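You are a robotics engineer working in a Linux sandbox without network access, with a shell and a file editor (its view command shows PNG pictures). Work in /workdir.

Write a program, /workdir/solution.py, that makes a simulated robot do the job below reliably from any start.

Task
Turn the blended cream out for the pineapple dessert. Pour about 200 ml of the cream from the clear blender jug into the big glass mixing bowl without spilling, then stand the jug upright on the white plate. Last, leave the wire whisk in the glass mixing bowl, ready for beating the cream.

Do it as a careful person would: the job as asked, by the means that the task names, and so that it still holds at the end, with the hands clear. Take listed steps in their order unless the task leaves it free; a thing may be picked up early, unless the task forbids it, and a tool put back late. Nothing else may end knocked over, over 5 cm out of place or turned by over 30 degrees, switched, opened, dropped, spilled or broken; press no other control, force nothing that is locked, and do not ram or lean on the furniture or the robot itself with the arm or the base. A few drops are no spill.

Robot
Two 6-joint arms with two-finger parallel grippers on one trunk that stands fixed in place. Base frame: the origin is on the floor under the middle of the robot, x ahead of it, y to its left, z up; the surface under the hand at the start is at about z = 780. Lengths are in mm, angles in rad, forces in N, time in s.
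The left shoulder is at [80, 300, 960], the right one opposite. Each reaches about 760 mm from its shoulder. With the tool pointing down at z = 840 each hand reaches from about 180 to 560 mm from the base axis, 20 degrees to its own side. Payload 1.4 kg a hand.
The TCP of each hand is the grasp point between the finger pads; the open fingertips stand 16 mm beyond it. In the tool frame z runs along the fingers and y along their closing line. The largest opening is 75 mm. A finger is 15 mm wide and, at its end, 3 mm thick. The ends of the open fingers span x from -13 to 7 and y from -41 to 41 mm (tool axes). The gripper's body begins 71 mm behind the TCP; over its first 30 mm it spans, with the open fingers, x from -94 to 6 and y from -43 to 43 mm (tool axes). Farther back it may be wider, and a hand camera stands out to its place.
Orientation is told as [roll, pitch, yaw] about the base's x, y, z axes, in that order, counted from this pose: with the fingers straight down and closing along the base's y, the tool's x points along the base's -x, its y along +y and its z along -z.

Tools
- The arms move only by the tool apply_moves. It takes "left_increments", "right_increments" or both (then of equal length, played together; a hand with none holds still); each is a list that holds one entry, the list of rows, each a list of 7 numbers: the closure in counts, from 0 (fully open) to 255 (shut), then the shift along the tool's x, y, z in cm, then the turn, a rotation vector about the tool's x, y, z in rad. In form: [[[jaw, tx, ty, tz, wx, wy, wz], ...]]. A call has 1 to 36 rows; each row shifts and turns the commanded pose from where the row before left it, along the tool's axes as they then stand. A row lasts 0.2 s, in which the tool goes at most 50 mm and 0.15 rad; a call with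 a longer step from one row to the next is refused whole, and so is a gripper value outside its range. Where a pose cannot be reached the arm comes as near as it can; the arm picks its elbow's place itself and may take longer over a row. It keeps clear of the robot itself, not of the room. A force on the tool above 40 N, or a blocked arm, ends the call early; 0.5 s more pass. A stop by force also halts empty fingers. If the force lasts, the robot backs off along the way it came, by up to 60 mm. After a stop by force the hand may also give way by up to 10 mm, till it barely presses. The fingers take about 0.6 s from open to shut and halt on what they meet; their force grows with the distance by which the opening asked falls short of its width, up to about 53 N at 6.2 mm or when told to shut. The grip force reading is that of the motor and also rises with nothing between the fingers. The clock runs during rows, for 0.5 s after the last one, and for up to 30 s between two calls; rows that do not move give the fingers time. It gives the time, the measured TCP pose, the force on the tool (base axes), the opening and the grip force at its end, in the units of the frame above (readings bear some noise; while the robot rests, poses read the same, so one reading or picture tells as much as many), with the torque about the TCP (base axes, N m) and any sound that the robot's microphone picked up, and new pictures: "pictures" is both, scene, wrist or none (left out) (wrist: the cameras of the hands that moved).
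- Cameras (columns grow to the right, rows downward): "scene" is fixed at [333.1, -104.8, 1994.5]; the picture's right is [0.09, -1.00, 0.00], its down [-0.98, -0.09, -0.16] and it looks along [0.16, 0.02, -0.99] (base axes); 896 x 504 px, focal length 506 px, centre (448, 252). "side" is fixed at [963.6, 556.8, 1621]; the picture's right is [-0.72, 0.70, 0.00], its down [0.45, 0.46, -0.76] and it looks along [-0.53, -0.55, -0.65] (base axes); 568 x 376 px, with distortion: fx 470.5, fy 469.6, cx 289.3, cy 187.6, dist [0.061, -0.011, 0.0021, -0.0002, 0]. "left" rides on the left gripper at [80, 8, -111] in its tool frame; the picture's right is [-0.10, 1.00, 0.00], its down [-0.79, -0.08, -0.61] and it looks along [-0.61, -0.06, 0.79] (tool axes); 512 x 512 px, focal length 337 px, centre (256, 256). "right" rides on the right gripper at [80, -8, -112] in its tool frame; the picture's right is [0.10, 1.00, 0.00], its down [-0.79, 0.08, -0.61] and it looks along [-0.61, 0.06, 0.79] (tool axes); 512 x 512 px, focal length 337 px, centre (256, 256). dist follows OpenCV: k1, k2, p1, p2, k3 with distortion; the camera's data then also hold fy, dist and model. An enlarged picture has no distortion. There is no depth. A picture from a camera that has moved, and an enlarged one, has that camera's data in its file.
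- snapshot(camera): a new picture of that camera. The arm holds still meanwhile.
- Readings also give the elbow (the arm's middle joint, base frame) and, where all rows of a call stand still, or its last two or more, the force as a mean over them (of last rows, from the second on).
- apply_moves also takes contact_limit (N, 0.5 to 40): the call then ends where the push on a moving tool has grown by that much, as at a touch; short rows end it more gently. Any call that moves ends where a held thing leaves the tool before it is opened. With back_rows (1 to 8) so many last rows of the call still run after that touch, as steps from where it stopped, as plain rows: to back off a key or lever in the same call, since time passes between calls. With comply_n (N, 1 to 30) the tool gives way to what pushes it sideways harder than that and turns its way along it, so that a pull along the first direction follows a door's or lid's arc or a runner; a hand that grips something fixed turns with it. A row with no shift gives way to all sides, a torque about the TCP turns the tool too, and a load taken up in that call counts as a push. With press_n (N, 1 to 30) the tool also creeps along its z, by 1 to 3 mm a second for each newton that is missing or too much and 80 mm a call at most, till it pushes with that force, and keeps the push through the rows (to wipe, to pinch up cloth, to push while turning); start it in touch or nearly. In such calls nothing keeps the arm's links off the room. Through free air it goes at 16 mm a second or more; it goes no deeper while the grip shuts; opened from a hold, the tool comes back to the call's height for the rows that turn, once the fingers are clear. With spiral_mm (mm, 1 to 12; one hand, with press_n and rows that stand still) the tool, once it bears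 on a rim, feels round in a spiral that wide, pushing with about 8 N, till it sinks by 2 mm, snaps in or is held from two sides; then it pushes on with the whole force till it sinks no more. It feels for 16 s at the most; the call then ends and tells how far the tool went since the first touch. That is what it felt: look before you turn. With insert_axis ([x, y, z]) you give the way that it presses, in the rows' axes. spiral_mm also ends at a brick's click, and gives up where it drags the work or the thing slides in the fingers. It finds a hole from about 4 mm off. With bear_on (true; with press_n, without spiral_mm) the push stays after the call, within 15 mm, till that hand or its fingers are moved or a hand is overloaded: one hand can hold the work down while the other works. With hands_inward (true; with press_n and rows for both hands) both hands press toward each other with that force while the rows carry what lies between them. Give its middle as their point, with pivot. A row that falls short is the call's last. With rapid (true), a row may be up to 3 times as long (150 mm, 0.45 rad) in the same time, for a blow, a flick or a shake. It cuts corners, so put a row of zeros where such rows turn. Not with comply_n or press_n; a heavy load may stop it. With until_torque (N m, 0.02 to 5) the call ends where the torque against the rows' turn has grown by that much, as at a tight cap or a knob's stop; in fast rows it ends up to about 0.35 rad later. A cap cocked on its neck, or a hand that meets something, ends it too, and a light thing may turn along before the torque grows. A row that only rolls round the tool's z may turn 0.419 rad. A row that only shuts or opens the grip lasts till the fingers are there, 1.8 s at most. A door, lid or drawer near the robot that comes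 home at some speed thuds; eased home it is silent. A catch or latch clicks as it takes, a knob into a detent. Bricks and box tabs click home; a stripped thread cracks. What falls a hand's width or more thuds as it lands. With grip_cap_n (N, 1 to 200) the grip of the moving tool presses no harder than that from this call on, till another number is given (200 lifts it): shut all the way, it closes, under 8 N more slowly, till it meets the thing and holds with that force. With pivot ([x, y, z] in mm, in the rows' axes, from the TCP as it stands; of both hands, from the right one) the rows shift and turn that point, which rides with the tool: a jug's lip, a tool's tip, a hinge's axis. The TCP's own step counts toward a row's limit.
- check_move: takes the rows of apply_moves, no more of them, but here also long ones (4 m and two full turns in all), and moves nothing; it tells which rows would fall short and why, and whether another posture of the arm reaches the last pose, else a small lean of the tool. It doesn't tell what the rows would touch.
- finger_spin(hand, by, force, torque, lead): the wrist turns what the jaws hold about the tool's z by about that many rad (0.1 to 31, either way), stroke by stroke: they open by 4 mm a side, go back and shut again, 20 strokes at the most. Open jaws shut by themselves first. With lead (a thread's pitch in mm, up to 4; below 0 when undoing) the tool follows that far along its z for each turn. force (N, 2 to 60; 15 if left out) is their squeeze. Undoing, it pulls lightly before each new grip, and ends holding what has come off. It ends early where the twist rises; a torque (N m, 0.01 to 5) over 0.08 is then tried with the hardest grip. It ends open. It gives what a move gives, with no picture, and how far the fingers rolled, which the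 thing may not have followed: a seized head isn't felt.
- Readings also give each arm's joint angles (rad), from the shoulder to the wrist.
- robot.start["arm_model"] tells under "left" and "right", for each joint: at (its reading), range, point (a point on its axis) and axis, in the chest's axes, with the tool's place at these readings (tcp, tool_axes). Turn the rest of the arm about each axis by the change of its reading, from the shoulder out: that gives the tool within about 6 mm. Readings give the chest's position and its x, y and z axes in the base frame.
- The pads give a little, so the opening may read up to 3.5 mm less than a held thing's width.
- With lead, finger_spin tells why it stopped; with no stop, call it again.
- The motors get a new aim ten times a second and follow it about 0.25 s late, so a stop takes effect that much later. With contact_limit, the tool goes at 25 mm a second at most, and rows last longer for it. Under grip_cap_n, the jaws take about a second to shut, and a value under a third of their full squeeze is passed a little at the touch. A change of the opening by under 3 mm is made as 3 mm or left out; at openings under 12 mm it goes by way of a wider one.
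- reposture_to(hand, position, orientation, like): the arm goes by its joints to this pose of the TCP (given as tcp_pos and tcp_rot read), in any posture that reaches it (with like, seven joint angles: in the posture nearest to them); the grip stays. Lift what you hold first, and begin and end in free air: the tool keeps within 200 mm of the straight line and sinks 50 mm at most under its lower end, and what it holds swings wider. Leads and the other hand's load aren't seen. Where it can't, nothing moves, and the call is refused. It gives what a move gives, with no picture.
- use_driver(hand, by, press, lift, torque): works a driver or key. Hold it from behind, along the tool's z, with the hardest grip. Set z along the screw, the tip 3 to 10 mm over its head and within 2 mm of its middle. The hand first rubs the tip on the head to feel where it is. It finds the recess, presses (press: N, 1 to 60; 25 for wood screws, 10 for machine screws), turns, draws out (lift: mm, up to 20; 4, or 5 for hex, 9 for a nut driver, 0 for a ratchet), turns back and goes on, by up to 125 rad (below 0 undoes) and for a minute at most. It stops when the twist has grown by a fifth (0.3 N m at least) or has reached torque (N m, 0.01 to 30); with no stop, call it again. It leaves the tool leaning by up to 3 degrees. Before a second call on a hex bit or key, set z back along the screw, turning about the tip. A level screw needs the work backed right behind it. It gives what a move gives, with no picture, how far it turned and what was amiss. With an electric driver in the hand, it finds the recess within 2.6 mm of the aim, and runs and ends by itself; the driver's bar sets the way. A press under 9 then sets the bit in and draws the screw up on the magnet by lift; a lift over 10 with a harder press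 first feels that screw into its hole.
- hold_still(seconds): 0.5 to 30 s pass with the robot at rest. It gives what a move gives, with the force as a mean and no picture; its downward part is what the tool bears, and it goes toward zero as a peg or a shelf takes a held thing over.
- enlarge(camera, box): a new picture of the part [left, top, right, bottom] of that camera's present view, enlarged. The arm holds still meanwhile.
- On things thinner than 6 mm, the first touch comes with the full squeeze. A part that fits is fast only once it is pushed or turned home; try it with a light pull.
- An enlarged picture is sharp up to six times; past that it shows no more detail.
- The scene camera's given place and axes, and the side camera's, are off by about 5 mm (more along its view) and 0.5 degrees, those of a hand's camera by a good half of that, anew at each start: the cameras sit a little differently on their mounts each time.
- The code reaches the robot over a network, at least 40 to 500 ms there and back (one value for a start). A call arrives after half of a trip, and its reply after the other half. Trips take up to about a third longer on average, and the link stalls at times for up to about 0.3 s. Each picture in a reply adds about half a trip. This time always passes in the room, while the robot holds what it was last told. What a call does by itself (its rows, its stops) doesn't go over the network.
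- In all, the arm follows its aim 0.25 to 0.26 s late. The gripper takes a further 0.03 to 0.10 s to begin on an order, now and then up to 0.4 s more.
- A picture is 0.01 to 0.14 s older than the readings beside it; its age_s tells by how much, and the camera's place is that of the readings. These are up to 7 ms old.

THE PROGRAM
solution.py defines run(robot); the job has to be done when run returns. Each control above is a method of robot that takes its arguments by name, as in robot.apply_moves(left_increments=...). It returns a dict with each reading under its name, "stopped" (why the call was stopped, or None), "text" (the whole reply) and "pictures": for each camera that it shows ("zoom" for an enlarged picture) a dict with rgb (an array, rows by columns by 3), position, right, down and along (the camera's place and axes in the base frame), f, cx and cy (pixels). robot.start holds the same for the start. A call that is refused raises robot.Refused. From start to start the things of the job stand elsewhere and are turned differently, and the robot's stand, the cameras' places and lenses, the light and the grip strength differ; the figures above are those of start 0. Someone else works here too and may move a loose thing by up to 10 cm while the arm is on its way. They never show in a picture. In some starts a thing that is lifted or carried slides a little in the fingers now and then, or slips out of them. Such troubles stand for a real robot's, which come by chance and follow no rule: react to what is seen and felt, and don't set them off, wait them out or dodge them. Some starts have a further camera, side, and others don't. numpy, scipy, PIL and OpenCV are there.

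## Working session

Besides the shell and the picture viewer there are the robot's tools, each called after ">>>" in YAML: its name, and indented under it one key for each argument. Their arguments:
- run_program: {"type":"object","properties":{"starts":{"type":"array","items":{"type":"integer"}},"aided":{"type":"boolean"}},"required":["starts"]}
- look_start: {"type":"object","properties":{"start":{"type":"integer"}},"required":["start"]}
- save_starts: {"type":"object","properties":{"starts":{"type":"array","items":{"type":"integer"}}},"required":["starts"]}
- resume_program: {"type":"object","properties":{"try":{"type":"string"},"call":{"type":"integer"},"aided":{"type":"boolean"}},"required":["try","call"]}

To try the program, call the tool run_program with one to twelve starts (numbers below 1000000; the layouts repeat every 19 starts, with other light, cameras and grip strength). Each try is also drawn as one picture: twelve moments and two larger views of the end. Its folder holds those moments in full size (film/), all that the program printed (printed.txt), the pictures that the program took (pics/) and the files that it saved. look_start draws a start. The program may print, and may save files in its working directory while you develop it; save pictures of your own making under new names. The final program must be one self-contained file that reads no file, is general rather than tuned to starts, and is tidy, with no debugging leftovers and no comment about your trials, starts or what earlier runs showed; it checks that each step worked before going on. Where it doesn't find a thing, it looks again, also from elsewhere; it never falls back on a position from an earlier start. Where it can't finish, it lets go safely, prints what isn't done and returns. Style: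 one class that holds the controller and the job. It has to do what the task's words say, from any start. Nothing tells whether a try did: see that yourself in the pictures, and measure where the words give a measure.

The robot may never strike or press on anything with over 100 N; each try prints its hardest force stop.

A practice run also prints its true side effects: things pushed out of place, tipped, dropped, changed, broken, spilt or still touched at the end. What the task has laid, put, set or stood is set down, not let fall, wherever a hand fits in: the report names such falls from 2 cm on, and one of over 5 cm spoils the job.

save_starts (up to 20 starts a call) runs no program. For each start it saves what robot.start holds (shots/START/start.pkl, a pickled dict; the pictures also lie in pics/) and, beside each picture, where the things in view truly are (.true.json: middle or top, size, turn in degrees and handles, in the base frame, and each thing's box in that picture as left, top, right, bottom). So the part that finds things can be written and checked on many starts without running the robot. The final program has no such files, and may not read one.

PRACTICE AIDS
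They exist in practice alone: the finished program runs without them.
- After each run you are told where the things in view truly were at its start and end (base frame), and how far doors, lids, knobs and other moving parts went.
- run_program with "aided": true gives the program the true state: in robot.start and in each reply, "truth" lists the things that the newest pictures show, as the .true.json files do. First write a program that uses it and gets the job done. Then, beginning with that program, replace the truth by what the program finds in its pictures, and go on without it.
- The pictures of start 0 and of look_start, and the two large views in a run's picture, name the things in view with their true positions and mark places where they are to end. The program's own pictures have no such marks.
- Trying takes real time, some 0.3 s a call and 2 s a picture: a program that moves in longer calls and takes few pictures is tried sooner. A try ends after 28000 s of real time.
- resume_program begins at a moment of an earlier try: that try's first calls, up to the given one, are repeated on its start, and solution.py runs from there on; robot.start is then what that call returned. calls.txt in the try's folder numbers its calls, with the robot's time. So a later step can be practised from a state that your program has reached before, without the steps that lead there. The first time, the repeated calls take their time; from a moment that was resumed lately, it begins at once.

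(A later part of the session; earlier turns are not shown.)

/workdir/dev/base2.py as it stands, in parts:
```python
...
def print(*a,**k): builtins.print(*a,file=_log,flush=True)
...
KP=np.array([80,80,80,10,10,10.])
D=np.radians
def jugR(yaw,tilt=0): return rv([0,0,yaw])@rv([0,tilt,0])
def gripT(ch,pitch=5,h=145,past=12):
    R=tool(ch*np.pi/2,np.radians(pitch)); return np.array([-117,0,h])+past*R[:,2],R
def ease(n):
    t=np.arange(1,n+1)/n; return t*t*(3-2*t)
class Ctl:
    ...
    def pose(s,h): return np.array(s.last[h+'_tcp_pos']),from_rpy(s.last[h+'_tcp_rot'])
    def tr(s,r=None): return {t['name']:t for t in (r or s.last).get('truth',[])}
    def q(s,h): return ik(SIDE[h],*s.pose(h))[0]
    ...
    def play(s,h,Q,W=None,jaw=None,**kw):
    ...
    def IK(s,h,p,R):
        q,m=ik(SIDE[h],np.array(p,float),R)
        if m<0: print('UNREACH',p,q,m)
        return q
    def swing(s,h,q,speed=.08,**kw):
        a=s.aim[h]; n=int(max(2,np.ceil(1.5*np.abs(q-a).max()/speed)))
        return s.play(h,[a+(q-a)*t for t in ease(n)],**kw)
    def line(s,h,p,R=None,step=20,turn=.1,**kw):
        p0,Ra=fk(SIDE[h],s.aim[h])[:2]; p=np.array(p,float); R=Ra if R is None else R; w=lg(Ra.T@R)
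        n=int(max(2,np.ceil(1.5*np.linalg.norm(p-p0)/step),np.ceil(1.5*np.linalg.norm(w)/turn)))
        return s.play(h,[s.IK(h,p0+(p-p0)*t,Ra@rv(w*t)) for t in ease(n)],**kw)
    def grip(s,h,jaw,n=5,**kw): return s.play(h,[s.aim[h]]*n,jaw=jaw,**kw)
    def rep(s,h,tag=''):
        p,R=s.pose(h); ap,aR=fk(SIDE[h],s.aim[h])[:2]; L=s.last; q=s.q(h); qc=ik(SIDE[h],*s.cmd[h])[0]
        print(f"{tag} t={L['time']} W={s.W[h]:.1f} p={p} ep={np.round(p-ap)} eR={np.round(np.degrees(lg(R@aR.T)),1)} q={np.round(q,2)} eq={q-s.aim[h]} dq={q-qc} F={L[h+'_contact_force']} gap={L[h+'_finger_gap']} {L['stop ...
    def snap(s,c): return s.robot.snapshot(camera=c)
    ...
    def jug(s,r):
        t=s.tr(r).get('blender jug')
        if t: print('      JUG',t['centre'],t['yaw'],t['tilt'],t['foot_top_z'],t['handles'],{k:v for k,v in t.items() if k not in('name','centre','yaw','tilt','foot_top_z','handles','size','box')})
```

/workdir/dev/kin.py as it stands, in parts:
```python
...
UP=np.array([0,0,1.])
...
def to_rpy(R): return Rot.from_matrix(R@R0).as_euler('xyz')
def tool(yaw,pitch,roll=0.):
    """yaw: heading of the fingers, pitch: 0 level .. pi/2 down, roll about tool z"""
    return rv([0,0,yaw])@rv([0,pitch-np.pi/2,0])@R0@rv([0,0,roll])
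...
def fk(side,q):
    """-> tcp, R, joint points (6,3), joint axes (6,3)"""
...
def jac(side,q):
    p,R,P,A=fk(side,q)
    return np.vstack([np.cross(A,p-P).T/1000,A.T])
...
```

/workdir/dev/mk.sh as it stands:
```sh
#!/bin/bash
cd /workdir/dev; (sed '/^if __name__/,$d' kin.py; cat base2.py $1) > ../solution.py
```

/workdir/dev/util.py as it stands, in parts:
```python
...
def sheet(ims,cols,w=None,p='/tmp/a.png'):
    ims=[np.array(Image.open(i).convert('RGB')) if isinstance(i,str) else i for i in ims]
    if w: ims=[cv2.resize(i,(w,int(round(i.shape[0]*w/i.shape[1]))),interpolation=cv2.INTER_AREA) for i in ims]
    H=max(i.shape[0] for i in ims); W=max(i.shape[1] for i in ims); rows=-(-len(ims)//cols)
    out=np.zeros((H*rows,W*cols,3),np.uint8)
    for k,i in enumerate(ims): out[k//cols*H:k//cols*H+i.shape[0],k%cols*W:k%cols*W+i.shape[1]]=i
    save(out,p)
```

```bash
cd /workdir; cat runs/016_start5/log.txt | sed 's/ep=.*q=\[\(.*\)\] eq=.* dq/ dq/' | cut -c1-250
```

```text
neg t=11.7 W=0.0 p=[ 447.8 -566.5  798. ]  dq=[-0.001 -0.053 -0.034 -0.072 -0.002  0.001] F=[-4.7, 2.4, 10.0] gap=0.0 
neg t=13.0 W=0.0 p=[ 447.9 -566.   798. ]  dq=[-0.    -0.054 -0.033 -0.103 -0.002  0.001] F=[0.0, 0.5, 8.8] gap=0.0 
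neg t=14.4 W=0.0 p=[ 446.9 -565.8  797.6]  dq=[-0.001 -0.051 -0.042 -0.116 -0.004 -0.   ] F=[1.7, -1.2, 7.3] gap=0.0 
neg t=15.8 W=0.0 p=[ 447.3 -564.1  797.5]  dq=[ 0.003 -0.052 -0.04  -0.146 -0.004  0.001] F=[0.6, -2.1, 7.3] gap=0.0 
neg t=17.1 W=0.0 p=[ 445.9 -564.6  797.6]  dq=[-0.    -0.051 -0.047 -0.161 -0.002 -0.001] F=[1.9, -2.0, 6.4] gap=0.0 
neg t=18.5 W=0.0 p=[ 445.9 -563.4  797.4]  dq=[ 0.003 -0.05  -0.051 -0.183 -0.005  0.001] F=[5.1, -3.9, 5.8] gap=0.0 
neg t=19.8 W=0.0 p=[ 443.9 -562.9  797.3]  dq=[ 0.001 -0.051 -0.053 -0.199 -0.005  0.001] F=[3.6, -3.2, 7.3] gap=0.0 
STOP stopped in row 2 (right hand): the arm was blocked (hand on something outside); the commanded pose is now the measured one
neg t=21.7 W=0.0 p=[ 449.6 -565.8  802.2]  dq=[0. 0. 0. 0. 0. 0.] F=[0.1, 0.4, 0.8] gap=0.0 stopped in row 2 (right hand): the arm was blocked (hand on something outside); the commanded pose is now the measured one
pos t=32.5 W=0.0 p=[ 394.1 -476.3  795.2]  dq=[-0.001 -0.031 -0.02   0.055  0.002  0.005] F=[-0.7, -0.2, 8.7] gap=0.0 
pos t=33.9 W=0.0 p=[ 393.9 -476.5  794.7]  dq=[-0.001 -0.049 -0.028  0.067  0.001  0.005] F=[1.2, -0.6, 12.5] gap=0.0 
pos t=35.2 W=0.0 p=[ 394.  -476.4  794.3]  dq=[-0.001 -0.056 -0.034  0.075  0.001  0.003] F=[0.0, -1.6, 14.2] gap=0.0 
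pos t=36.5 W=0.0 p=[ 393.8 -476.4  794. ]  dq=[-0.    -0.067 -0.034  0.077 -0.001  0.004] F=[-2.0, 0.5, 15.3] gap=0.0 
pos t=37.9 W=0.0 p=[ 394.  -476.2  793.8]  dq=[-0.    -0.075 -0.039  0.084  0.001  0.004] F=[3.3, -0.9, 19.4] gap=0.0 
pos t=39.2 W=0.0 p=[ 393.7 -476.   793.5]  dq=[ 0.    -0.087 -0.038  0.086 -0.001  0.004] F=[-0.4, -1.2, 19.0] gap=0.0 
pos t=40.7 W=0.0 p=[ 393.7 -475.9  793.3]  dq=[-0.    -0.096 -0.043  0.093  0.     0.005] F=[0.9, -2.2, 21.6] gap=0.0 
pos t=42.0 W=0.0 p=[ 393.4 -476.2  792.8]  dq=[-0.001 -0.109 -0.048  0.102 -0.     0.004] F=[-1.2, 0.2, 23.5] gap=0.0 
pos t=43.3 W=0.0 p=[ 393.  -475.9  792.2]  dq=[-0.    -0.121 -0.054  0.112 -0.002  0.004] F=[0.0, 0.6, 26.1] gap=0.0 
pos comply t=52.9 W=0.0 p=[ 393.7 -476.1  795.1]  dq=[-0.    -0.03  -0.02   0.056  0.003 -0.002] F=[2.9, -1.6, 8.8] gap=0.0 
pos comply t=54.2 W=0.0 p=[ 393.  -476.4  794.4]  dq=[-0.002 -0.047 -0.028  0.07   0.002 -0.002] F=[-3.6, 1.9, 10.7] gap=0.0 
pos comply t=55.6 W=0.0 p=[ 393.8 -475.8  794.4]  dq=[ 0.001 -0.055 -0.036  0.079  0.002 -0.001] F=[3.4, -2.4, 14.8] gap=0.0 
pos comply t=56.9 W=0.0 p=[ 393.6 -476.1  794.2]  dq=[-0.    -0.064 -0.04   0.085  0.002 -0.   ] F=[0.8, -1.5, 15.6] gap=0.0 
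pos comply t=58.3 W=0.0 p=[ 393.7 -476.   793.9]  dq=[ 0.    -0.072 -0.044  0.091  0.002 -0.001] F=[3.5, -1.5, 19.1] gap=0.0 
pos comply t=59.6 W=0.0 p=[ 393.2 -475.7  793.6]  dq=[ 0.    -0.083 -0.045  0.096  0.001 -0.001] F=[-1.8, 1.2, 19.2] gap=0.0 
pos comply t=60.9 W=0.0 p=[ 393.2 -475.9  793.3]  dq=[-0.001 -0.091 -0.05   0.102  0.001  0.   ] F=[3.3, -1.6, 21.5] gap=0.0 
pos comply t=62.3 W=0.0 p=[ 393.4 -475.6  792.8]  dq=[ 0.001 -0.107 -0.051  0.105 -0.001  0.   ] F=[0.7, -0.9, 24.6] gap=0.0 
pos comply t=63.7 W=0.0 p=[ 392.9 -475.6  792.2]  dq=[ 0.001 -0.119 -0.057  0.116 -0.002  0.001] F=[-0.8, -0.1, 26.2] gap=0.0 
pos rapid t=73.2 W=0.0 p=[ 395.1 -476.4  795.1]  dq=[ 0.001 -0.033 -0.017  0.048  0.002 -0.   ] F=[1.0, -1.7, 9.4] gap=0.0 
pos rapid t=74.5 W=0.0 p=[ 395.  -476.6  794.6]  dq=[ 0.    -0.05  -0.025  0.061  0.002  0.   ] F=[2.5, -1.7, 11.2] gap=0.0 
pos rapid t=75.8 W=0.0 p=[ 394.8 -476.2  794.3]  dq=[ 0.001 -0.059 -0.029  0.067  0.001  0.001] F=[-2.0, 0.3, 13.8] gap=0.0 
pos rapid t=77.2 W=0.0 p=[ 394.8 -476.3  794. ]  dq=[ 0.001 -0.068 -0.034  0.074  0.001  0.001] F=[1.0, -1.8, 16.1] gap=0.0 
pos rapid t=78.5 W=0.0 p=[ 394.7 -476.3  793.8]  dq=[ 0.001 -0.075 -0.04   0.083 -0.     0.001] F=[-0.6, -0.5, 17.2] gap=0.0 
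pos rapid t=79.8 W=0.0 p=[ 395.  -476.3  793.4]  dq=[ 0.001 -0.082 -0.046  0.09  -0.001  0.001] F=[1.6, -1.3, 18.9] gap=0.0 
pos rapid t=81.2 W=0.0 p=[ 394.8 -476.3  793.1]  dq=[ 0.001 -0.09  -0.052  0.099  0.     0.001] F=[-2.0, 0.3, 20.9] gap=0.0 
pos rapid t=82.5 W=0.0 p=[ 392.9 -476.   792.2]  dq=[-0.001 -0.107 -0.049  0.103 -0.    -0.001] F=[3.3, -2.5, 24.0] gap=0.0 
pos rapid t=83.8 W=0.0 p=[ 393.7 -476.   792. ]  dq=[ 0.001 -0.121 -0.055  0.11  -0.002  0.001] F=[-1.5, -0.3, 27.2] gap=0.0 
pos reposture t=93.2 W=0.0 p=[ 396.  -477.9  795.5]  dq=[-0.001 -0.032 -0.021  0.047  0.001 -0.001] F=[3.4, -1.3, 8.1] gap=0.0 
pos reposture t=94.4 W=0.0 p=[ 396.1 -476.9  794.6]  dq=[ 0.001 -0.052 -0.024  0.054  0.001  0.001] F=[-1.5, 1.7, 11.8] gap=0.0 
pos reposture t=95.5 W=0.0 p=[ 395.7 -477.7  794.4]  dq=[-0.001 -0.061 -0.028  0.061  0.001 -0.001] F=[0.7, -0.7, 13.9] gap=0.0 
pos reposture t=96.7 W=0.0 p=[ 395.5 -477.8  794.1]  dq=[-0.002 -0.066 -0.038  0.073  0.001  0.   ] F=[-2.6, 1.2, 14.2] gap=0.0 
pos reposture t=97.8 W=0.0 p=[ 395.8 -477.5  793.9]  dq=[-0.001 -0.076 -0.04   0.077  0.001 -0.001] F=[2.1, -1.6, 16.7] gap=0.0 
pos reposture t=99.0 W=0.0 p=[ 395.9 -477.1  793.6]  dq=[ 0.    -0.083 -0.047  0.086  0.001  0.   ] F=[0.2, 0.5, 18.6] gap=0.0 
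pos reposture t=100.1 W=0.0 p=[ 395.7 -477.6  793.3]  dq=[-0.001 -0.092 -0.051  0.092  0.    -0.001] F=[1.1, -1.5, 21.1] gap=0.0 
pos reposture t=101.3 W=0.0 p=[ 395.4 -477.5  793. ]  dq=[-0.001 -0.108 -0.053  0.098 -0.001  0.001] F=[0.7, -0.7, 23.4] gap=0.0 
pos reposture t=102.4 W=0.0 p=[ 395.3 -477.4  792.6]  dq=[-0.001 -0.119 -0.062  0.11  -0.001  0.   ] F=[-1.6, 0.9, 26.8] gap=0.0 
```

```bash
cd /workdir/dev; cat > e12.py <<'E'
def run(robot):
    c=Ctl(robot); h='right'
    c.grip(h,255,3)
    def ramp(tag,p,R,seq,**kw):
        p=np.array(p,float); q=c.IK(h,p,R)
        c.line(h,c.pose(h)[0]*[1,1,0]+[0,0,890]); c.swing(h,c.IK(h,p*[1,1,0]+[0,0,890],R)); c.line(h,p)
        for dq in seq(q):
            if kw.get('rep'):
                P,Rr=fk(-1,q+dq)[:2]
                try: c.last=robot.reposture_to(hand=h,position=[float(v) for v in P],orientation=[float(v) for v in to_rpy(Rr)])
                except robot.Refused as e: print('refused',e); break
                c.cmd[h]=(P,Rr); c.aim[h]=q+dq; ok=not c.last['stopped']
                if not ok: c.cmd[h]=c.pose(h); c.aim[h]=c.q(h)
            else: ok=c.swing(h,q+dq,speed=.04,**kw)
            c.rep(h,tag)
            if not ok: break
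    e=np.array([np.cos(.6),-np.sin(.6),0]); b=np.array([60,-300,796])
    p=b+470*e; R=tool(-.6,np.radians(55))
    ramp('negbig',p,R,lambda q:[np.array([0,.12,.07,d,0,0]) for d in np.arange(.14,.4,.02)])
    p=np.array([400,-480,796.]); R=tool(-.45,np.radians(105))
    seq=lambda q:[-F*jac(-1,q)[2]/KP for F in np.arange(8,26,1.5)]
    ramp('pos',p,R,seq)
    ramp('pos comply',p,R,seq,comply_n=30)
    ramp('pos rapid',p,R,seq,rapid=True)
    ramp('pos reposture',p,R,seq,rep=True)
    c.line(h,c.pose(h)[0]*[1,1,0]+[0,0,890])
E
./mk.sh e12.py
```

```text
(no output)
```

>>> run_program:
  starts: [5]
  aided: true

```text
start 5: the program ran to its end; ended at 120 s after 72 calls; force stops 0; side effects: none; picture: runs/017_start5/film.png
truly, at the start (base frame, mm): blender jug middle [638.0, 4.0, 891.0], turned -79.0 degrees; glass mixing bowl middle [583.0, -256.0, 830.0], turned 177.0 degrees; side plate middle [457.0, 320.0, 790.0], turned -130.0 degrees; whisk middle [410.0, -30.0, 807.0], turned -90.0 degrees; teaspoon middle [742.0, 224.0, 834.0], turned -75.0 degrees; small black cup middle [748.0, 195.0, 808.0], turned -90.0 degrees; filler cap middle [715.0, 500.0, 801.0], turned -70.0 degrees; drinking glass middle [758.0, -190.0, 826.0], turned -90.0 degrees; blender lid middle [715.0, 500.0, 792.0], turned -70.0 degrees
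truly, at the end (base frame, mm): blender jug middle [638.0, 4.0, 891.0], turned -79.0 degrees; glass mixing bowl middle [583.0, -256.0, 830.0], turned 177.0 degrees; side plate middle [457.0, 320.0, 790.0], turned -130.0 degrees; whisk middle [410.0, -30.0, 807.0], turned -90.0 degrees; teaspoon middle [742.0, 224.0, 834.0], turned -75.0 degrees; small black cup middle [748.0, 195.0, 808.0], turned -90.0 degrees; filler cap middle [715.0, 500.0, 801.0], turned -70.0 degrees; blender lid middle [715.0, 500.0, 792.0], turned -70.0 degrees
```

```bash
cd /workdir; cat $(ls -d runs/* | tail -1)/log.txt | sed 's/ep=.*q=\[\(.*\)\] eq=.* dq/ dq/' | cut -c1-170
```

```text
negbig t=11.5 W=0.0 p=[ 447.  -563.7  794.8]  dq=[ 0.002 -0.118 -0.074 -0.128 -0.002  0.003] F=[-2.4, 2.3, 22.0] gap=0.0 
negbig t=12.8 W=0.0 p=[ 445.8 -563.4  794.1]  dq=[ 0.001 -0.119 -0.068 -0.151 -0.001  0.002] F=[-1.1, 1.0, 21.6] gap=0.0 
negbig t=14.2 W=0.0 p=[ 446.2 -563.1  794.4]  dq=[ 0.002 -0.118 -0.072 -0.166 -0.002  0.003] F=[-1.0, 0.6, 20.3] gap=0.0 
negbig t=15.5 W=0.0 p=[ 445.9 -563.8  794.5]  dq=[-0.    -0.116 -0.078 -0.178  0.001  0.002] F=[-2.6, 1.8, 20.4] gap=0.0 
negbig t=16.9 W=0.0 p=[ 445.  -563.1  793.8]  dq=[ 0.001 -0.117 -0.075 -0.197 -0.     0.   ] F=[-1.0, 0.5, 18.5] gap=0.0 
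negbig t=18.2 W=0.0 p=[ 444.3 -562.6  793.3]  dq=[ 0.001 -0.115 -0.079 -0.208 -0.002  0.002] F=[-1.3, 0.4, 19.5] gap=0.0 
STOP stopped in row 2 (right hand): the arm was blocked (hand on something outside); the commanded pose is now the measured one
negbig t=20.0 W=0.0 p=[ 452.4 -567.8  800.9]  dq=[0. 0. 0. 0. 0. 0.] F=[0.7, -0.2, 0.3] gap=0.0 stopped in row 2 (right hand): the arm was blocked (hand on something outs
UNREACH [ 400. -480.  890.] [-0.48   0.966  0.843  1.595 -0.008 -0.029] -0.05859353031565728
LIMIT [-0.485  0.944  0.88   1.541 -0.007 -0.028]
LIMIT [-0.483  0.956  0.86   1.57  -0.008 -0.029]
LIMIT [-0.481  0.963  0.847  1.588 -0.008 -0.029]
LIMIT [-0.48   0.966  0.843  1.595 -0.008 -0.029]
NOTE right hand out of reach, approached as far as the arm can row 23 (row 23: joint 4 at its end (1 is at the shoulder); short by 4.0 mm and 0.017 rad)
UNREACH [ 400.    -480.     885.961] [-0.48   0.966  0.859  1.579 -0.008 -0.029] -0.04270720244528814
UNREACH [ 400.    -480.     875.313] [-0.48   0.968  0.897  1.538 -0.008 -0.029] -0.0024283123694437414
LIMIT [-0.48   0.966  0.859  1.579 -0.008 -0.029]
LIMIT [-0.48   0.968  0.897  1.538 -0.008 -0.029]
pos t=32.2 W=0.0 p=[ 399.  -482.7  795.5]  dq=[-0.009 -0.062  0.028  0.045  0.002  0.001] F=[5.1, -3.8, 12.3] gap=0.0 
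pos t=33.5 W=0.0 p=[ 398.9 -482.7  795.1]  dq=[-0.009 -0.065  0.021  0.064  0.002  0.001] F=[-5.6, 1.4, 12.1] gap=0.0 
pos t=34.9 W=0.0 p=[ 399.2 -482.9  794.6]  dq=[-0.009 -0.067  0.012  0.084 -0.001  0.002] F=[1.6, -1.3, 14.5] gap=0.0 
pos t=36.2 W=0.0 p=[ 399.  -483.1  794.2]  dq=[-0.009 -0.073  0.01   0.098 -0.001  0.001] F=[-2.2, 1.2, 15.3] gap=0.0 
pos t=37.5 W=0.0 p=[ 399.2 -483.1  794.1]  dq=[-0.009 -0.081  0.01   0.111 -0.001  0.002] F=[1.8, -2.3, 16.6] gap=0.0 
pos t=38.8 W=0.0 p=[ 399.2 -483.2  793.8]  dq=[-0.009 -0.088  0.007  0.126 -0.002  0.001] F=[-2.5, 0.4, 18.3] gap=0.0 
pos t=40.1 W=0.0 p=[ 399.3 -483.3  793.6]  dq=[-0.009 -0.095  0.006  0.14  -0.002  0.001] F=[1.5, -1.3, 19.9] gap=0.0 
pos t=41.5 W=0.0 p=[ 399.3 -483.2  793.3]  dq=[-0.009 -0.101  0.004  0.154 -0.003  0.002] F=[0.6, -1.9, 21.6] gap=0.0 
pos t=42.8 W=0.0 p=[ 399.6 -483.3  793. ]  dq=[-0.009 -0.106 -0.001  0.171 -0.003  0.002] F=[1.7, -2.4, 23.2] gap=0.0 
pos t=44.1 W=0.0 p=[ 399.6 -483.2  792.7]  dq=[-0.009 -0.107 -0.013  0.194 -0.002  0.002] F=[-4.3, 0.9, 23.5] gap=0.0 
pos t=45.5 W=0.0 p=[ 399.6 -483.4  792.5]  dq=[-0.01  -0.11  -0.02   0.213 -0.003  0.001] F=[-3.8, 1.4, 24.0] gap=0.0 
pos t=46.8 W=0.0 p=[ 399.1 -484.   792.6]  dq=[-0.012 -0.118 -0.021  0.228 -0.003 -0.001] F=[-1.2, 0.7, 26.8] gap=0.0 
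UNREACH [ 400. -480.  890.] [-0.48   0.966  0.843  1.595 -0.008 -0.029] -0.05859353031565728
LIMIT [-0.482  0.945  0.874  1.568 -0.007 -0.031]
LIMIT [-0.48   0.966  0.843  1.595 -0.008 -0.029]
UNREACH [ 400.    -480.     885.961] [-0.48   0.966  0.859  1.579 -0.008 -0.029] -0.04270720244528814
UNREACH [ 400.    -480.     875.313] [-0.48   0.968  0.897  1.538 -0.008 -0.029] -0.0024283123694437414
LIMIT [-0.48   0.966  0.859  1.579 -0.008 -0.029]
LIMIT [-0.48   0.968  0.897  1.538 -0.008 -0.029]
pos comply t=56.3 W=0.0 p=[ 400.  -483.2  795. ]  dq=[-0.009 -0.056  0.018  0.049  0.003 -0.004] F=[-3.0, 0.5, 11.0] gap=0.0 
pos comply t=57.6 W=0.0 p=[ 400.  -483.5  794.8]  dq=[-0.011 -0.056  0.006  0.071  0.004 -0.004] F=[-2.3, 1.3, 11.8] gap=0.0 
pos comply t=59.0 W=0.0 p=[ 400.1 -483.4  794.6]  dq=[-0.009 -0.063  0.004  0.087  0.002 -0.003] F=[-2.1, 1.2, 14.8] gap=0.0 
pos comply t=60.3 W=0.0 p=[ 400.  -483.5  794.4]  dq=[-0.01  -0.071  0.004  0.1    0.003 -0.004] F=[-2.7, 1.2, 14.7] gap=0.0 
pos comply t=61.6 W=0.0 p=[ 400.1 -483.5  794.2]  dq=[-0.009 -0.077  0.001  0.115  0.001 -0.004] F=[-1.8, 1.5, 16.2] gap=0.0 
pos comply t=63.0 W=0.0 p=[ 400.2 -483.5  794. ]  dq=[-0.009 -0.083 -0.002  0.131  0.001 -0.004] F=[-3.5, 2.0, 16.7] gap=0.0 
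pos comply t=64.3 W=0.0 p=[ 400.4 -483.7  793.9]  dq=[-0.01  -0.088 -0.008  0.148  0.002 -0.004] F=[2.6, -2.6, 20.8] gap=0.0 
pos comply t=65.6 W=0.0 p=[ 400.4 -483.5  793.4]  dq=[-0.01  -0.092 -0.013  0.165  0.002 -0.004] F=[-4.5, 1.5, 21.7] gap=0.0 
pos comply t=67.0 W=0.0 p=[ 400.5 -483.7  793.3]  dq=[-0.01  -0.099 -0.015  0.18  -0.    -0.004] F=[-2.5, 1.1, 22.7] gap=0.0 
pos comply t=68.3 W=0.0 p=[ 400.7 -483.7  793. ]  dq=[-0.01  -0.104 -0.021  0.197  0.001 -0.004] F=[-4.9, 2.0, 22.9] gap=0.0 
pos comply t=69.6 W=0.0 p=[ 400.7 -483.7  792.8]  dq=[-0.009 -0.115 -0.015  0.205 -0.001 -0.003] F=[-3.1, 0.8, 25.2] gap=0.0 
pos comply t=70.9 W=0.0 p=[ 400.7 -483.7  792.5]  dq=[-0.01  -0.114 -0.029  0.231  0.    -0.005] F=[-4.3, 1.1, 25.9] gap=0.0 
UNREACH [ 400. -480.  890.] [-0.48   0.966  0.843  1.595 -0.008 -0.029] -0.05859353031565728
LIMIT [-0.482  0.946  0.872  1.568 -0.007 -0.031]
LIMIT [-0.48   0.966  0.843  1.595 -0.008 -0.029]
UNREACH [ 400.    -480.     885.961] [-0.48   0.966  0.859  1.579 -0.008 -0.029] -0.04270720244528814
UNREACH [ 400.    -480.     875.313] [-0.48   0.968  0.897  1.538 -0.008 -0.029] -0.0024283123694437414
LIMIT [-0.48   0.966  0.859  1.579 -0.008 -0.029]
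LIMIT [-0.48   0.968  0.897  1.538 -0.008 -0.029]
pos rapid t=80.5 W=0.0 p=[ 398.9 -483.5  795.1]  dq=[-0.011 -0.054  0.016  0.054  0.003 -0.009] F=[-3.4, 0.5, 11.6] gap=0.0 
pos rapid t=81.8 W=0.0 p=[ 399.2 -483.5  794.9]  dq=[-0.01  -0.059  0.011  0.07   0.003 -0.008] F=[-0.2, -0.7, 13.4] gap=0.0 
pos rapid t=83.1 W=0.0 p=[ 399.  -483.7  794.7]  dq=[-0.011 -0.066  0.009  0.085  0.003 -0.009] F=[-3.6, 1.0, 14.3] gap=0.0 
pos rapid t=84.4 W=0.0 p=[ 399.  -483.7  794.5]  dq=[-0.011 -0.072  0.007  0.1    0.003 -0.009] F=[-5.0, 1.8, 14.7] gap=0.0 
pos rapid t=85.8 W=0.0 p=[ 399.2 -483.6  794.4]  dq=[-0.011 -0.079  0.005  0.114  0.002 -0.009] F=[2.9, -2.4, 16.0] gap=0.0 
pos rapid t=87.1 W=0.0 p=[ 399.1 -483.6  794.1]  dq=[-0.011 -0.085  0.002  0.131  0.002 -0.009] F=[-3.4, 1.5, 18.1] gap=0.0 
pos rapid t=88.4 W=0.0 p=[ 399.1 -483.7  793.8]  dq=[-0.011 -0.092  0.001  0.144  0.001 -0.009] F=[-0.2, -0.5, 18.5] gap=0.0 
pos rapid t=89.7 W=0.0 p=[ 399.3 -483.5  793.5]  dq=[-0.01  -0.092 -0.011  0.168  0.001 -0.008] F=[-5.1, 2.3, 21.0] gap=0.0 
pos rapid t=91.0 W=0.0 p=[ 399.3 -483.7  793.4]  dq=[-0.011 -0.101 -0.011  0.18   0.001 -0.007] F=[-2.5, 0.5, 22.2] gap=0.0 
pos rapid t=92.5 W=0.0 p=[ 399.8 -483.9  793.2]  dq=[-0.011 -0.102 -0.022  0.201 -0.    -0.008] F=[4.1, -3.5, 23.9] gap=0.0 
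pos rapid t=93.8 W=0.0 p=[ 399.6 -484.   792.9]  dq=[-0.011 -0.107 -0.027  0.219 -0.    -0.007] F=[-2.9, 0.9, 24.8] gap=0.0 
pos rapid t=95.2 W=0.0 p=[ 399.7 -483.6  792.5]  dq=[-0.01  -0.112 -0.03   0.235 -0.001 -0.008] F=[2.8, -2.3, 27.2] gap=0.0 
UNREACH [ 400. -480.  890.] [-0.48   0.966  0.843  1.595 -0.008 -0.029] -0.05859353031565728
LIMIT [-0.482  0.946  0.874  1.568 -0.007 -0.031]
LIMIT [-0.48   0.966  0.843  1.595 -0.008 -0.029]
UNREACH [ 400.    -480.     885.961] [-0.48   0.966  0.859  1.579 -0.008 -0.029] -0.04270720244528814
UNREACH [ 400.    -480.     875.313] [-0.48   0.968  0.897  1.538 -0.008 -0.029] -0.0024283123694437414
LIMIT [-0.48   0.966  0.859  1.579 -0.008 -0.029]
LIMIT [-0.48   0.968  0.897  1.538 -0.008 -0.029]
pos reposture t=104.2 W=0.0 p=[ 398.8 -484.6  796.1]  dq=[-0.009 -0.049  0.004  0.065 -0.007 -0.009] F=[-2.8, -0.9, 7.0] gap=0.0 
pos reposture t=105.3 W=0.0 p=[ 399.  -484.6  795.7]  dq=[-0.008 -0.048 -0.01   0.089 -0.009 -0.008] F=[-3.3, -0.5, 9.0] gap=0.0 
pos reposture t=106.5 W=0.0 p=[ 398.9 -484.7  795.4]  dq=[-0.008 -0.052 -0.016  0.107 -0.01  -0.008] F=[-6.8, 1.9, 10.9] gap=0.0 
pos reposture t=107.6 W=0.0 p=[ 399.  -484.7  795.1]  dq=[-0.007 -0.058 -0.019  0.122 -0.012 -0.007] F=[-7.0, 2.3, 11.7] gap=0.0 
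pos reposture t=108.7 W=0.0 p=[ 399.1 -484.8  794.9]  dq=[-0.008 -0.063 -0.024  0.139 -0.012 -0.007] F=[-1.5, 0.3, 14.1] gap=0.0 
pos reposture t=109.9 W=0.0 p=[ 399.4 -484.8  794.5]  dq=[-0.007 -0.069 -0.027  0.154 -0.012 -0.007] F=[-1.2, 0.6, 16.5] gap=0.0 
pos reposture t=111.0 W=0.0 p=[ 399.3 -484.8  794.3]  dq=[-0.007 -0.076 -0.028  0.168 -0.013 -0.007] F=[-5.8, 1.3, 15.9] gap=0.0 
pos reposture t=112.2 W=0.0 p=[ 399.5 -484.9  794.1]  dq=[-0.007 -0.084 -0.029  0.181 -0.013 -0.007] F=[1.9, -2.0, 17.7] gap=0.0 
pos reposture t=113.3 W=0.0 p=[ 399.4 -484.8  793.8]  dq=[-0.007 -0.088 -0.034  0.199 -0.014 -0.007] F=[-5.4, 0.7, 18.7] gap=0.0 
pos reposture t=114.5 W=0.0 p=[ 399.6 -484.9  793.6]  dq=[-0.007 -0.099 -0.03   0.208 -0.016 -0.006] F=[1.7, -2.6, 20.9] gap=0.0 
pos reposture t=115.6 W=0.0 p=[ 399.5 -484.8  793.3]  dq=[-0.006 -0.103 -0.035  0.226 -0.016 -0.006] F=[-5.5, 1.5, 21.5] gap=0.0 
pos reposture t=116.7 W=0.0 p=[ 399.6 -485.2  793. ]  dq=[-0.008 -0.106 -0.044  0.245 -0.015 -0.008] F=[-1.5, -1.2, 22.4] gap=0.0 
```

```bash
cd /workdir/dev; cat > e13.py <<'E'
def run(robot):
    c=Ctl(robot); T=c.tr(); j=T['blender jug']; h='right'
    y=D(j['yaw']); e=np.array([np.cos(y),np.sin(y),0]); ax=np.array([*j['centre'][:2],780])+12*e
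    G=gripT(1,h=140); Rj=jugR(y); R=Rj@G[1]; t=R[:,2]; g=ax+Rj@G[0]-14*t+Rj@[7,0,0]
    c.line(h,[380,-300,980],jaw=120,step=40)
    c.swing(h,c.IK(h,g-70*t+120*UP,R)); c.rep(h,'above')
    c.line(h,g-70*t); c.rep(h,'pre'); c.snap(h)
    c.line(h,g,step=10); c.rep(h,'at'); c.snap(h)
    c.grip(h,255,8); c.rep(h,'grip'); c.snap(h); r=c.snap('side'); c.jug(r)
    c.aim[h]=c.q(h)
    g,R=c.pose(h); G=(Rj.T@(g-ax),Rj.T@R); c.com[h]=R.T@(ax+90*UP-8*e-g)
    cur=np.array([*ax,y,0])
    def hand(v): Rj=jugR(v[3],v[4]); return c.IK(h,v[:3]+Rj@G[0],Rj@G[1])
    def carry(v,n,W=None,pre=[]):
        nonlocal cur
        v=np.array([*v[:3],D(v[3]),D(v[4])])
        Q=[hand(cur+(v-cur)*t) for t in ease(n)]; cur=v
        return Q
    Q=[c.aim[h]]*4+carry([*ax[:2],810,j['yaw'],0],6)+carry([540,-10,815,-110,0],18)
    ok=c.play(h,Q,W=np.r_[2,4,6,8,np.full(24,8)]); c.rep(h,'lifted'); c.jug(c.snap('side')); c.snap(h)
    for v in ([540,-10,840,-110,0],[540,-10,815,-110,0],[540,-10,840,-110,0],[540,-10,820,-100,0],[540,-10,820,-90,0],[540,-10,820,-80,0],[540,-10,820,-70,0],[540,-10,820,-60,0],[540,-10,820,-50,0],[540,-10,820,-40,0]):
        if not ok: break
        ok=c.play(h,carry(v,6)); c.rep(h,str(v)); c.jug(c.snap('side'))
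E
./mk.sh e13.py
```

```text
(no output)
```

>>> run_program:
  starts: [5]
  aided: true

```text
start 5: the program ran to its end; ended at 56 s after 32 calls; force stops 0; side effects: none; picture: runs/018_start5/film.png
truly, at the start (base frame, mm): blender jug middle [638.0, 4.0, 891.0], turned -79.0 degrees; glass mixing bowl middle [583.0, -256.0, 830.0], turned 177.0 degrees; side plate middle [457.0, 320.0, 790.0], turned -130.0 degrees; whisk middle [410.0, -30.0, 807.0], turned -90.0 degrees; teaspoon middle [742.0, 224.0, 834.0], turned -75.0 degrees; small black cup middle [748.0, 195.0, 808.0], turned -90.0 degrees; filler cap middle [715.0, 500.0, 801.0], turned -70.0 degrees; drinking glass middle [758.0, -190.0, 826.0], turned -90.0 degrees; blender lid middle [715.0, 500.0, 792.0], turned -70.0 degrees
truly, at the end (base frame, mm): blender jug middle [636.0, 15.0, 891.0], turned -99.0 degrees; glass mixing bowl middle [583.0, -256.0, 830.0], turned 177.0 degrees; side plate middle [457.0, 320.0, 790.0], turned -130.0 degrees; whisk middle [410.0, -30.0, 807.0], turned -90.0 degrees; blender speed dial middle [757.0, 9.0, 857.0], turned to 0.0 degrees (shut 0.0, open 135.0); teaspoon middle [742.0, 224.0, 834.0], turned -75.0 degrees; small black cup middle [748.0, 195.0, 808.0], turned -90.0 degrees; pulse button middle [763.0, 4.0, 818.0], slid to -0.0 (shut 0.0, open 3.0); filler cap middle [715.0, 500.0, 801.0], turned -70.0 degrees; blender lid middle [715.0, 500.0, 792.0], turned -70.0 degrees; blender base middle [845.0, 9.0, 857.0], turned -90.0 degrees
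truly, parts that move: blender speed dial turns from 0 (shut) to 135 (open) degrees: 0 at the start, 0 to 0 on the way, 0 at the end; pulse button slides from 0 (shut) to 3 (open) mm: -0 at the start, -0 to -0 on the way, -0 at the end
```

```bash
cd /workdir; cat $(ls -d runs/* | tail -1)/log.txt | cut -c1-330
```

```text
above t=9.3 W=0.0 p=[ 549.9   84.1 1052.6] ep=[ 1. -2.  6.] eR=[ 0.2 -0.2 -0.1] q=[ 0.82  0.59  1.47 -0.39 -0.63  0.06] eq=[-0.004 -0.01  -0.006  0.012  0.002 -0.   ] dq=[-0.004 -0.01  -0.006  0.012  0.002 -0.   ] F=[1.0, 0.2, 1.1] gap=40.0 
pre t=12.3 W=0.0 p=[550.8  87.6 934.2] ep=[2. 1. 8.] eR=[ 0.3 -0.4 -0.1] q=[ 0.82  0.79  1.64 -0.76 -0.63  0.06] eq=[-0.001 -0.008 -0.014  0.013 -0.002 -0.001] dq=[-0.001 -0.008 -0.014  0.013 -0.002 -0.001] F=[-0.4, -0.2, 1.6] gap=40.0 
at t=16.0 W=0.0 p=[615.1 102.9 926.1] ep=[-2.  3.  6.] eR=[ 0.7 -0.6 -0.1] q=[ 0.75  1.01  1.26 -0.61 -0.56  0.06] eq=[ 0.007 -0.007  0.001 -0.009 -0.01   0.002] dq=[ 0.007 -0.007  0.001 -0.009 -0.01   0.002] F=[-6.9, -5.3, 0.7] gap=40.0 
grip t=19.4 W=0.0 p=[615.4 102.5 925.2] ep=[-2.  3.  5.] eR=[ 0.4 -0.3 -0.1] q=[ 0.75  1.01  1.26 -0.6  -0.56  0.06] eq=[ 0.006 -0.007 -0.003  0.003 -0.008  0.003] dq=[ 0.006 -0.007 -0.003  0.003 -0.008  0.003] F=[-6.3, -4.2, 1.3] gap=0.0 
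      JUG [634.0, 14.0, 891.0] -96.0 0 [780.0, 1001.0] [[644.0, 104.0, 935.0]] {}
lifted t=27.2 W=8.0 p=[ 575.8   87.3 1009.6] ep=[  0. -10.  49.] eR=[ 0.1 -2.3 -1.9] q=[ 0.89  1.07  0.8  -0.15 -1.27  0.16] eq=[-0.005 -0.062 -0.022 -0.018 -0.034 -0.08 ] dq=[-0.005 -0.011  0.006  0.002  0.004  0.003] F=[-7.0, -9.8, -0.6] gap=0.0 
      JUG [636.0, 15.0, 891.0] -99.0 0 [780.0, 1001.0] [[650.0, 105.0, 935.0]] {}
[540, -10, 840, -110, 0] t=30.6 W=8.0 p=[ 575.2   87.4 1026.4] ep=[ -0. -10.  41.] eR=[-0.6 -1.8 -1.8] q=[ 0.89  1.07  0.73 -0.06 -1.27  0.16] eq=[-0.005 -0.044 -0.032 -0.011 -0.033 -0.08 ] dq=[-0.005  0.008 -0.005  0.009  0.005  0.003] F=[-2.4, -3.4, -1.6] gap=0.0 
      JUG [636.0, 15.0, 891.0] -99.0 0 [780.0, 1001.0] [[650.0, 105.0, 935.0]] {}
[540, -10, 815, -110, 0] t=33.4 W=8.0 p=[ 575.3   89.2 1015.1] ep=[-0. -8. 55.] eR=[ 0.2 -2.5 -1.7] q=[ 0.89  1.07  0.78 -0.14 -1.27  0.16] eq=[-0.003 -0.062 -0.041 -0.006 -0.033 -0.083] dq=[-0.003 -0.011 -0.014  0.015  0.005  0.   ] F=[0.3, -0.6, 2.4] gap=0.0 
      JUG [636.0, 15.0, 891.0] -99.0 0 [780.0, 1001.0] [[650.0, 105.0, 935.0]] {}
[540, -10, 840, -110, 0] t=36.1 W=8.0 p=[ 574.6   87.9 1023.4] ep=[-1. -9. 38.] eR=[-0.9 -1.7 -1.9] q=[ 0.89  1.07  0.73 -0.07 -1.27  0.16] eq=[-0.003 -0.041 -0.028 -0.016 -0.036 -0.082] dq=[-0.003  0.011  0.     0.004  0.002  0.002] F=[-9.0, -10.3, -2.5] gap=0.0 
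      JUG [636.0, 15.0, 891.0] -99.0 0 [780.0, 1001.0] [[650.0, 105.0, 935.0]] {}
[540, -10, 820, -100, 0] t=38.9 W=8.0 p=[ 559.8   95.1 1004.5] ep=[ 4. -7. 39.] eR=[ 0.2 -2.9 -1.9] q=[ 0.9   0.91  1.16 -0.42 -1.11  0.08] eq=[-0.004 -0.037 -0.03  -0.035 -0.033 -0.076] dq=[-0.004  0.015  0.     0.011 -0.006  0.008] F=[3.2, 3.4, -1.4] gap=0.0 
      JUG [636.0, 15.0, 891.0] -99.0 0 [780.0, 1001.0] [[650.0, 105.0, 935.0]] {}
[540, -10, 820, -90, 0] t=41.7 W=8.0 p=[ 542.7   99.7 1012.9] ep=[ 6. -3. 48.] eR=[ 1.4 -4.7 -1.6] q=[ 0.91  0.77  1.42 -0.62 -0.93  0.03] eq=[-0.003 -0.038 -0.037 -0.058 -0.027 -0.079] dq=[-0.003  0.013 -0.005  0.016 -0.007  0.004] F=[4.2, 3.8, -2.5] gap=0.0 
      JUG [636.0, 15.0, 891.0] -99.0 0 [780.0, 1001.0] [[650.0, 105.0, 935.0]] {}
[540, -10, 820, -80, 0] t=44.4 W=8.0 p=[ 523.   103.  1020.6] ep=[ 6.  2. 55.] eR=[ 2.9 -6.8 -0.9] q=[ 0.9   0.66  1.63 -0.78 -0.74 -0.  ] eq=[ 0.003 -0.037 -0.037 -0.093 -0.02  -0.082] dq=[ 0.003  0.014 -0.003  0.01  -0.003  0.002] F=[2.5, 4.6, -1.4] gap=0.0 
      JUG [636.0, 15.0, 891.0] -99.0 0 [780.0, 1001.0] [[650.0, 105.0, 935.0]] {}
[540, -10, 820, -70, 0] t=47.2 W=8.0 p=[ 506.4   99.8 1029.6] ep=[ 8.  5. 64.] eR=[ 4.3 -8.9 -0.8] q=[ 0.88  0.56  1.81 -0.9  -0.54 -0.03] eq=[ 0.004 -0.035 -0.043 -0.12  -0.017 -0.082] dq=[ 0.004  0.017 -0.007  0.012 -0.004  0.002] F=[4.4, 6.2, -1.8] gap=0.0 
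      JUG [636.0, 15.0, 891.0] -99.0 0 [780.0, 1001.0] [[650.0, 105.0, 935.0]] {}
[540, -10, 820, -60, 0] t=50.0 W=8.0 p=[ 489.6   91.4 1040.2] ep=[ 9.  5. 75.] eR=[  6.1 -11.3  -0.7] q=[ 0.83  0.47  1.97 -1.01 -0.32 -0.05] eq=[ 0.004 -0.039 -0.039 -0.159 -0.014 -0.078] dq=[ 0.004  0.014  0.001  0.001 -0.003  0.006] F=[2.2, 4.5, -0.9] gap=0.0 
      JUG [636.0, 15.0, 891.0] -99.0 0 [780.0, 1001.0] [[650.0, 105.0, 935.0]] {}
[540, -10, 820, -50, 0] t=52.7 W=8.0 p=[ 476.7   81.6 1049.6] ep=[12.  7. 84.] eR=[  6.9 -13.7  -0.8] q=[ 0.77  0.39  2.07 -1.08 -0.08 -0.07] eq=[ 0.005 -0.037 -0.053 -0.172 -0.014 -0.08 ] dq=[ 0.005  0.015 -0.011  0.014 -0.007  0.003] F=[2.1, 3.3, -0.1] gap=0.0 
      JUG [636.0, 15.0, 891.0] -99.0 0 [780.0, 1001.0] [[650.0, 105.0, 935.0]] {}
[540, -10, 820, -40, 0] t=55.6 W=8.0 p=[ 464.9   67.2 1052.9] ep=[14.  7. 88.] eR=[  7.5 -16.2  -0.5] q=[ 0.69  0.35  2.16 -1.13  0.18 -0.09] eq=[ 0.003 -0.033 -0.051 -0.202 -0.007 -0.08 ] dq=[ 0.003  0.02  -0.007  0.002 -0.002  0.003] F=[0.2, 0.8, -1.0] gap=0.0 
      JUG [636.0, 15.0, 891.0] -99.0 0 [780.0, 1001.0] [[650.0, 105.0, 935.0]] {}
```

```bash
cd /workdir/dev; python -c "
from util import *
import glob
fs=sorted(glob.glob('../runs/015_start5/pics/*right.png'))[1:4]+sorted(glob.glob('../runs/018_start5/pics/*right.png'))[1:4]
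print(fs)
sheet(fs,3)
"
```

```text
['../runs/015_start5/pics/005_right.png', '../runs/015_start5/pics/009_right.png', '../runs/015_start5/pics/012_right.png', '../runs/018_start5/pics/005_right.png', '../runs/018_start5/pics/008_right.png', '../runs/018_start5/pics/010_right.png']
```

View /tmp/a.png

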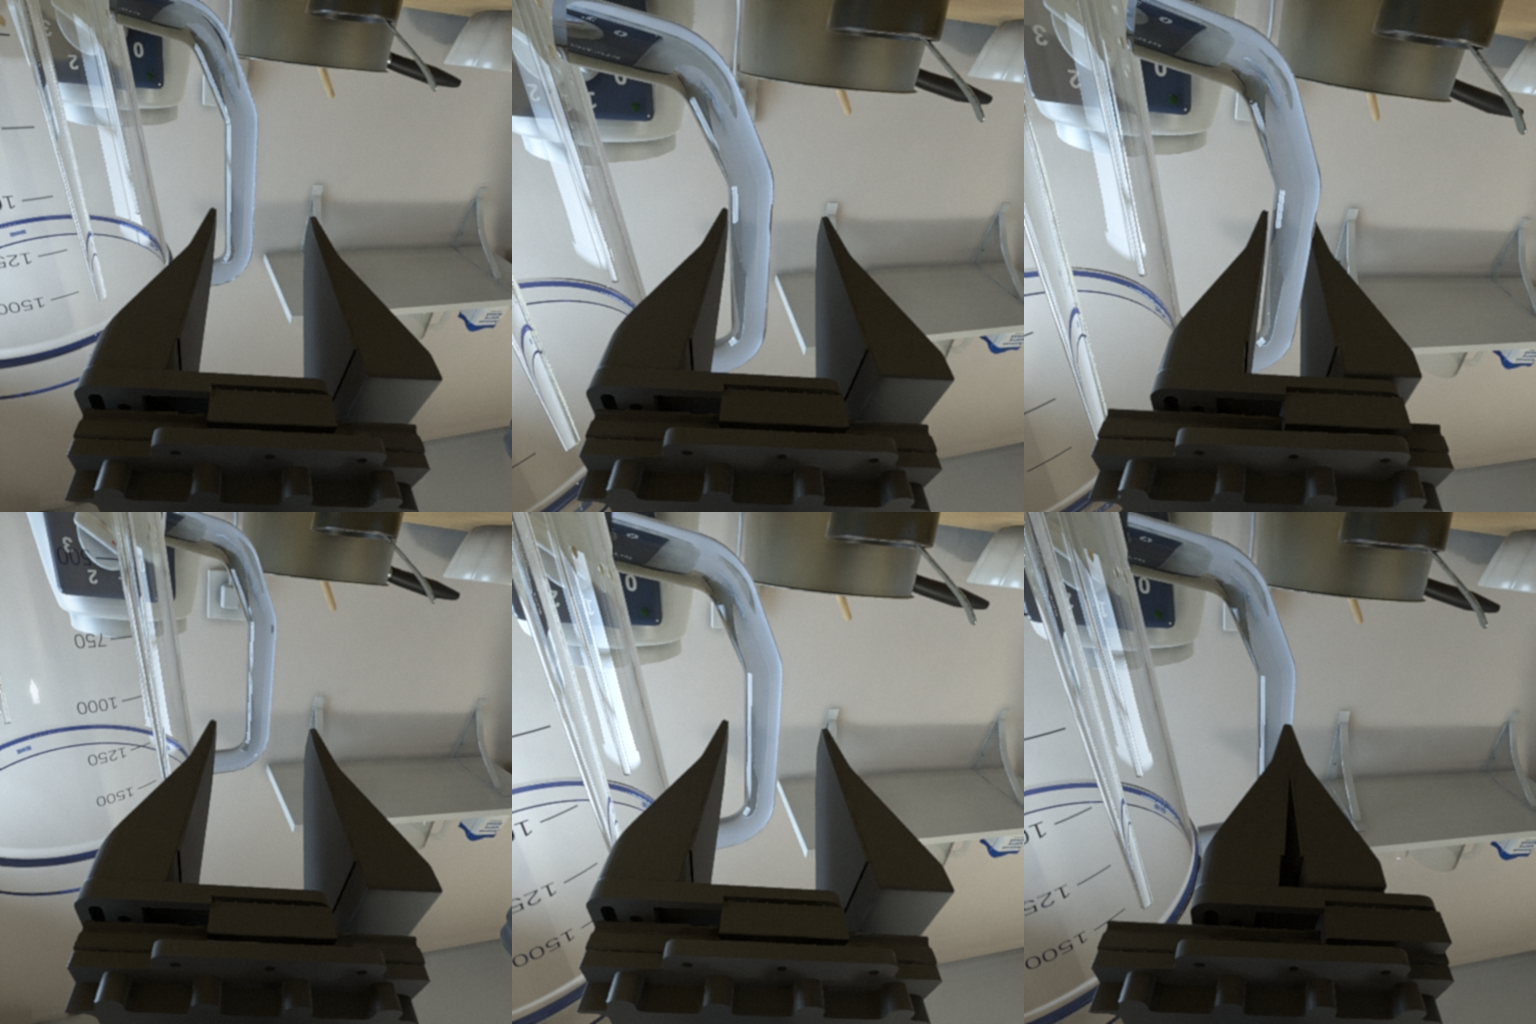

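```bash
cd /workdir; ls runs/018_start5 runs/018_start5/pics runs/018_start5/film | head -90; head -14 runs/018_start5/calls.txt | cut -c1-200; cat runs/018_start5/pics/005_right.json
```

```text
runs/018_start5:
calls.txt
film
film.png
log.txt
pics
printed.txt
solution.py

runs/018_start5/film:
00_0s.png
01_9s.png
02_16s.png
03_16s.png
04_27s.png
05_33s.png
06_39s.png
07_44s.png
08_50s.png
09_50s.png
10_56s.png
11_56s.png

runs/018_start5/pics:
000_left.json
000_left.png
000_right.json
000_right.png
000_scene.json
000_scene.png
000_side.json
000_side.png
005_right.json
005_right.png
008_right.json
008_right.png
010_right.json
010_right.png
011_side.json
011_side.png
014_side.json
014_side.png
015_right.json
015_right.png
017_side.json
017_side.png
020_side.json
020_side.png
022_side.json
022_side.png
025_side.json
025_side.png
027_side.json
027_side.png
030_side.json
030_side.png
032_side.json
032_side.png
035_side.json
035_side.png
037_side.json
037_side.png
040_side.json
040_side.png
1 1.6 s apply_moves
2 9.3 s apply_moves
3 12.3 s apply_moves
4 12.7 s snapshot
5 16.0 s apply_moves
6 16.4 s snapshot
7 19.4 s apply_moves
8 19.8 s snapshot
9 20.5 s snapshot
10 27.2 s apply_moves
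11 27.6 s snapshot
12 28.3 s snapshot
13 30.6 s apply_moves
14 31.0 s snapshot
{"position": [437.3, 56.5, 862.9], "right": [-0.1955, 0.9762, -0.0939], "down": [-0.5511, -0.0301, 0.8339], "along": [0.8113, 0.2147, 0.5439], "f": 337.4, "cx": 256.0, "cy": 256.0, "age_s": 0.034}
```

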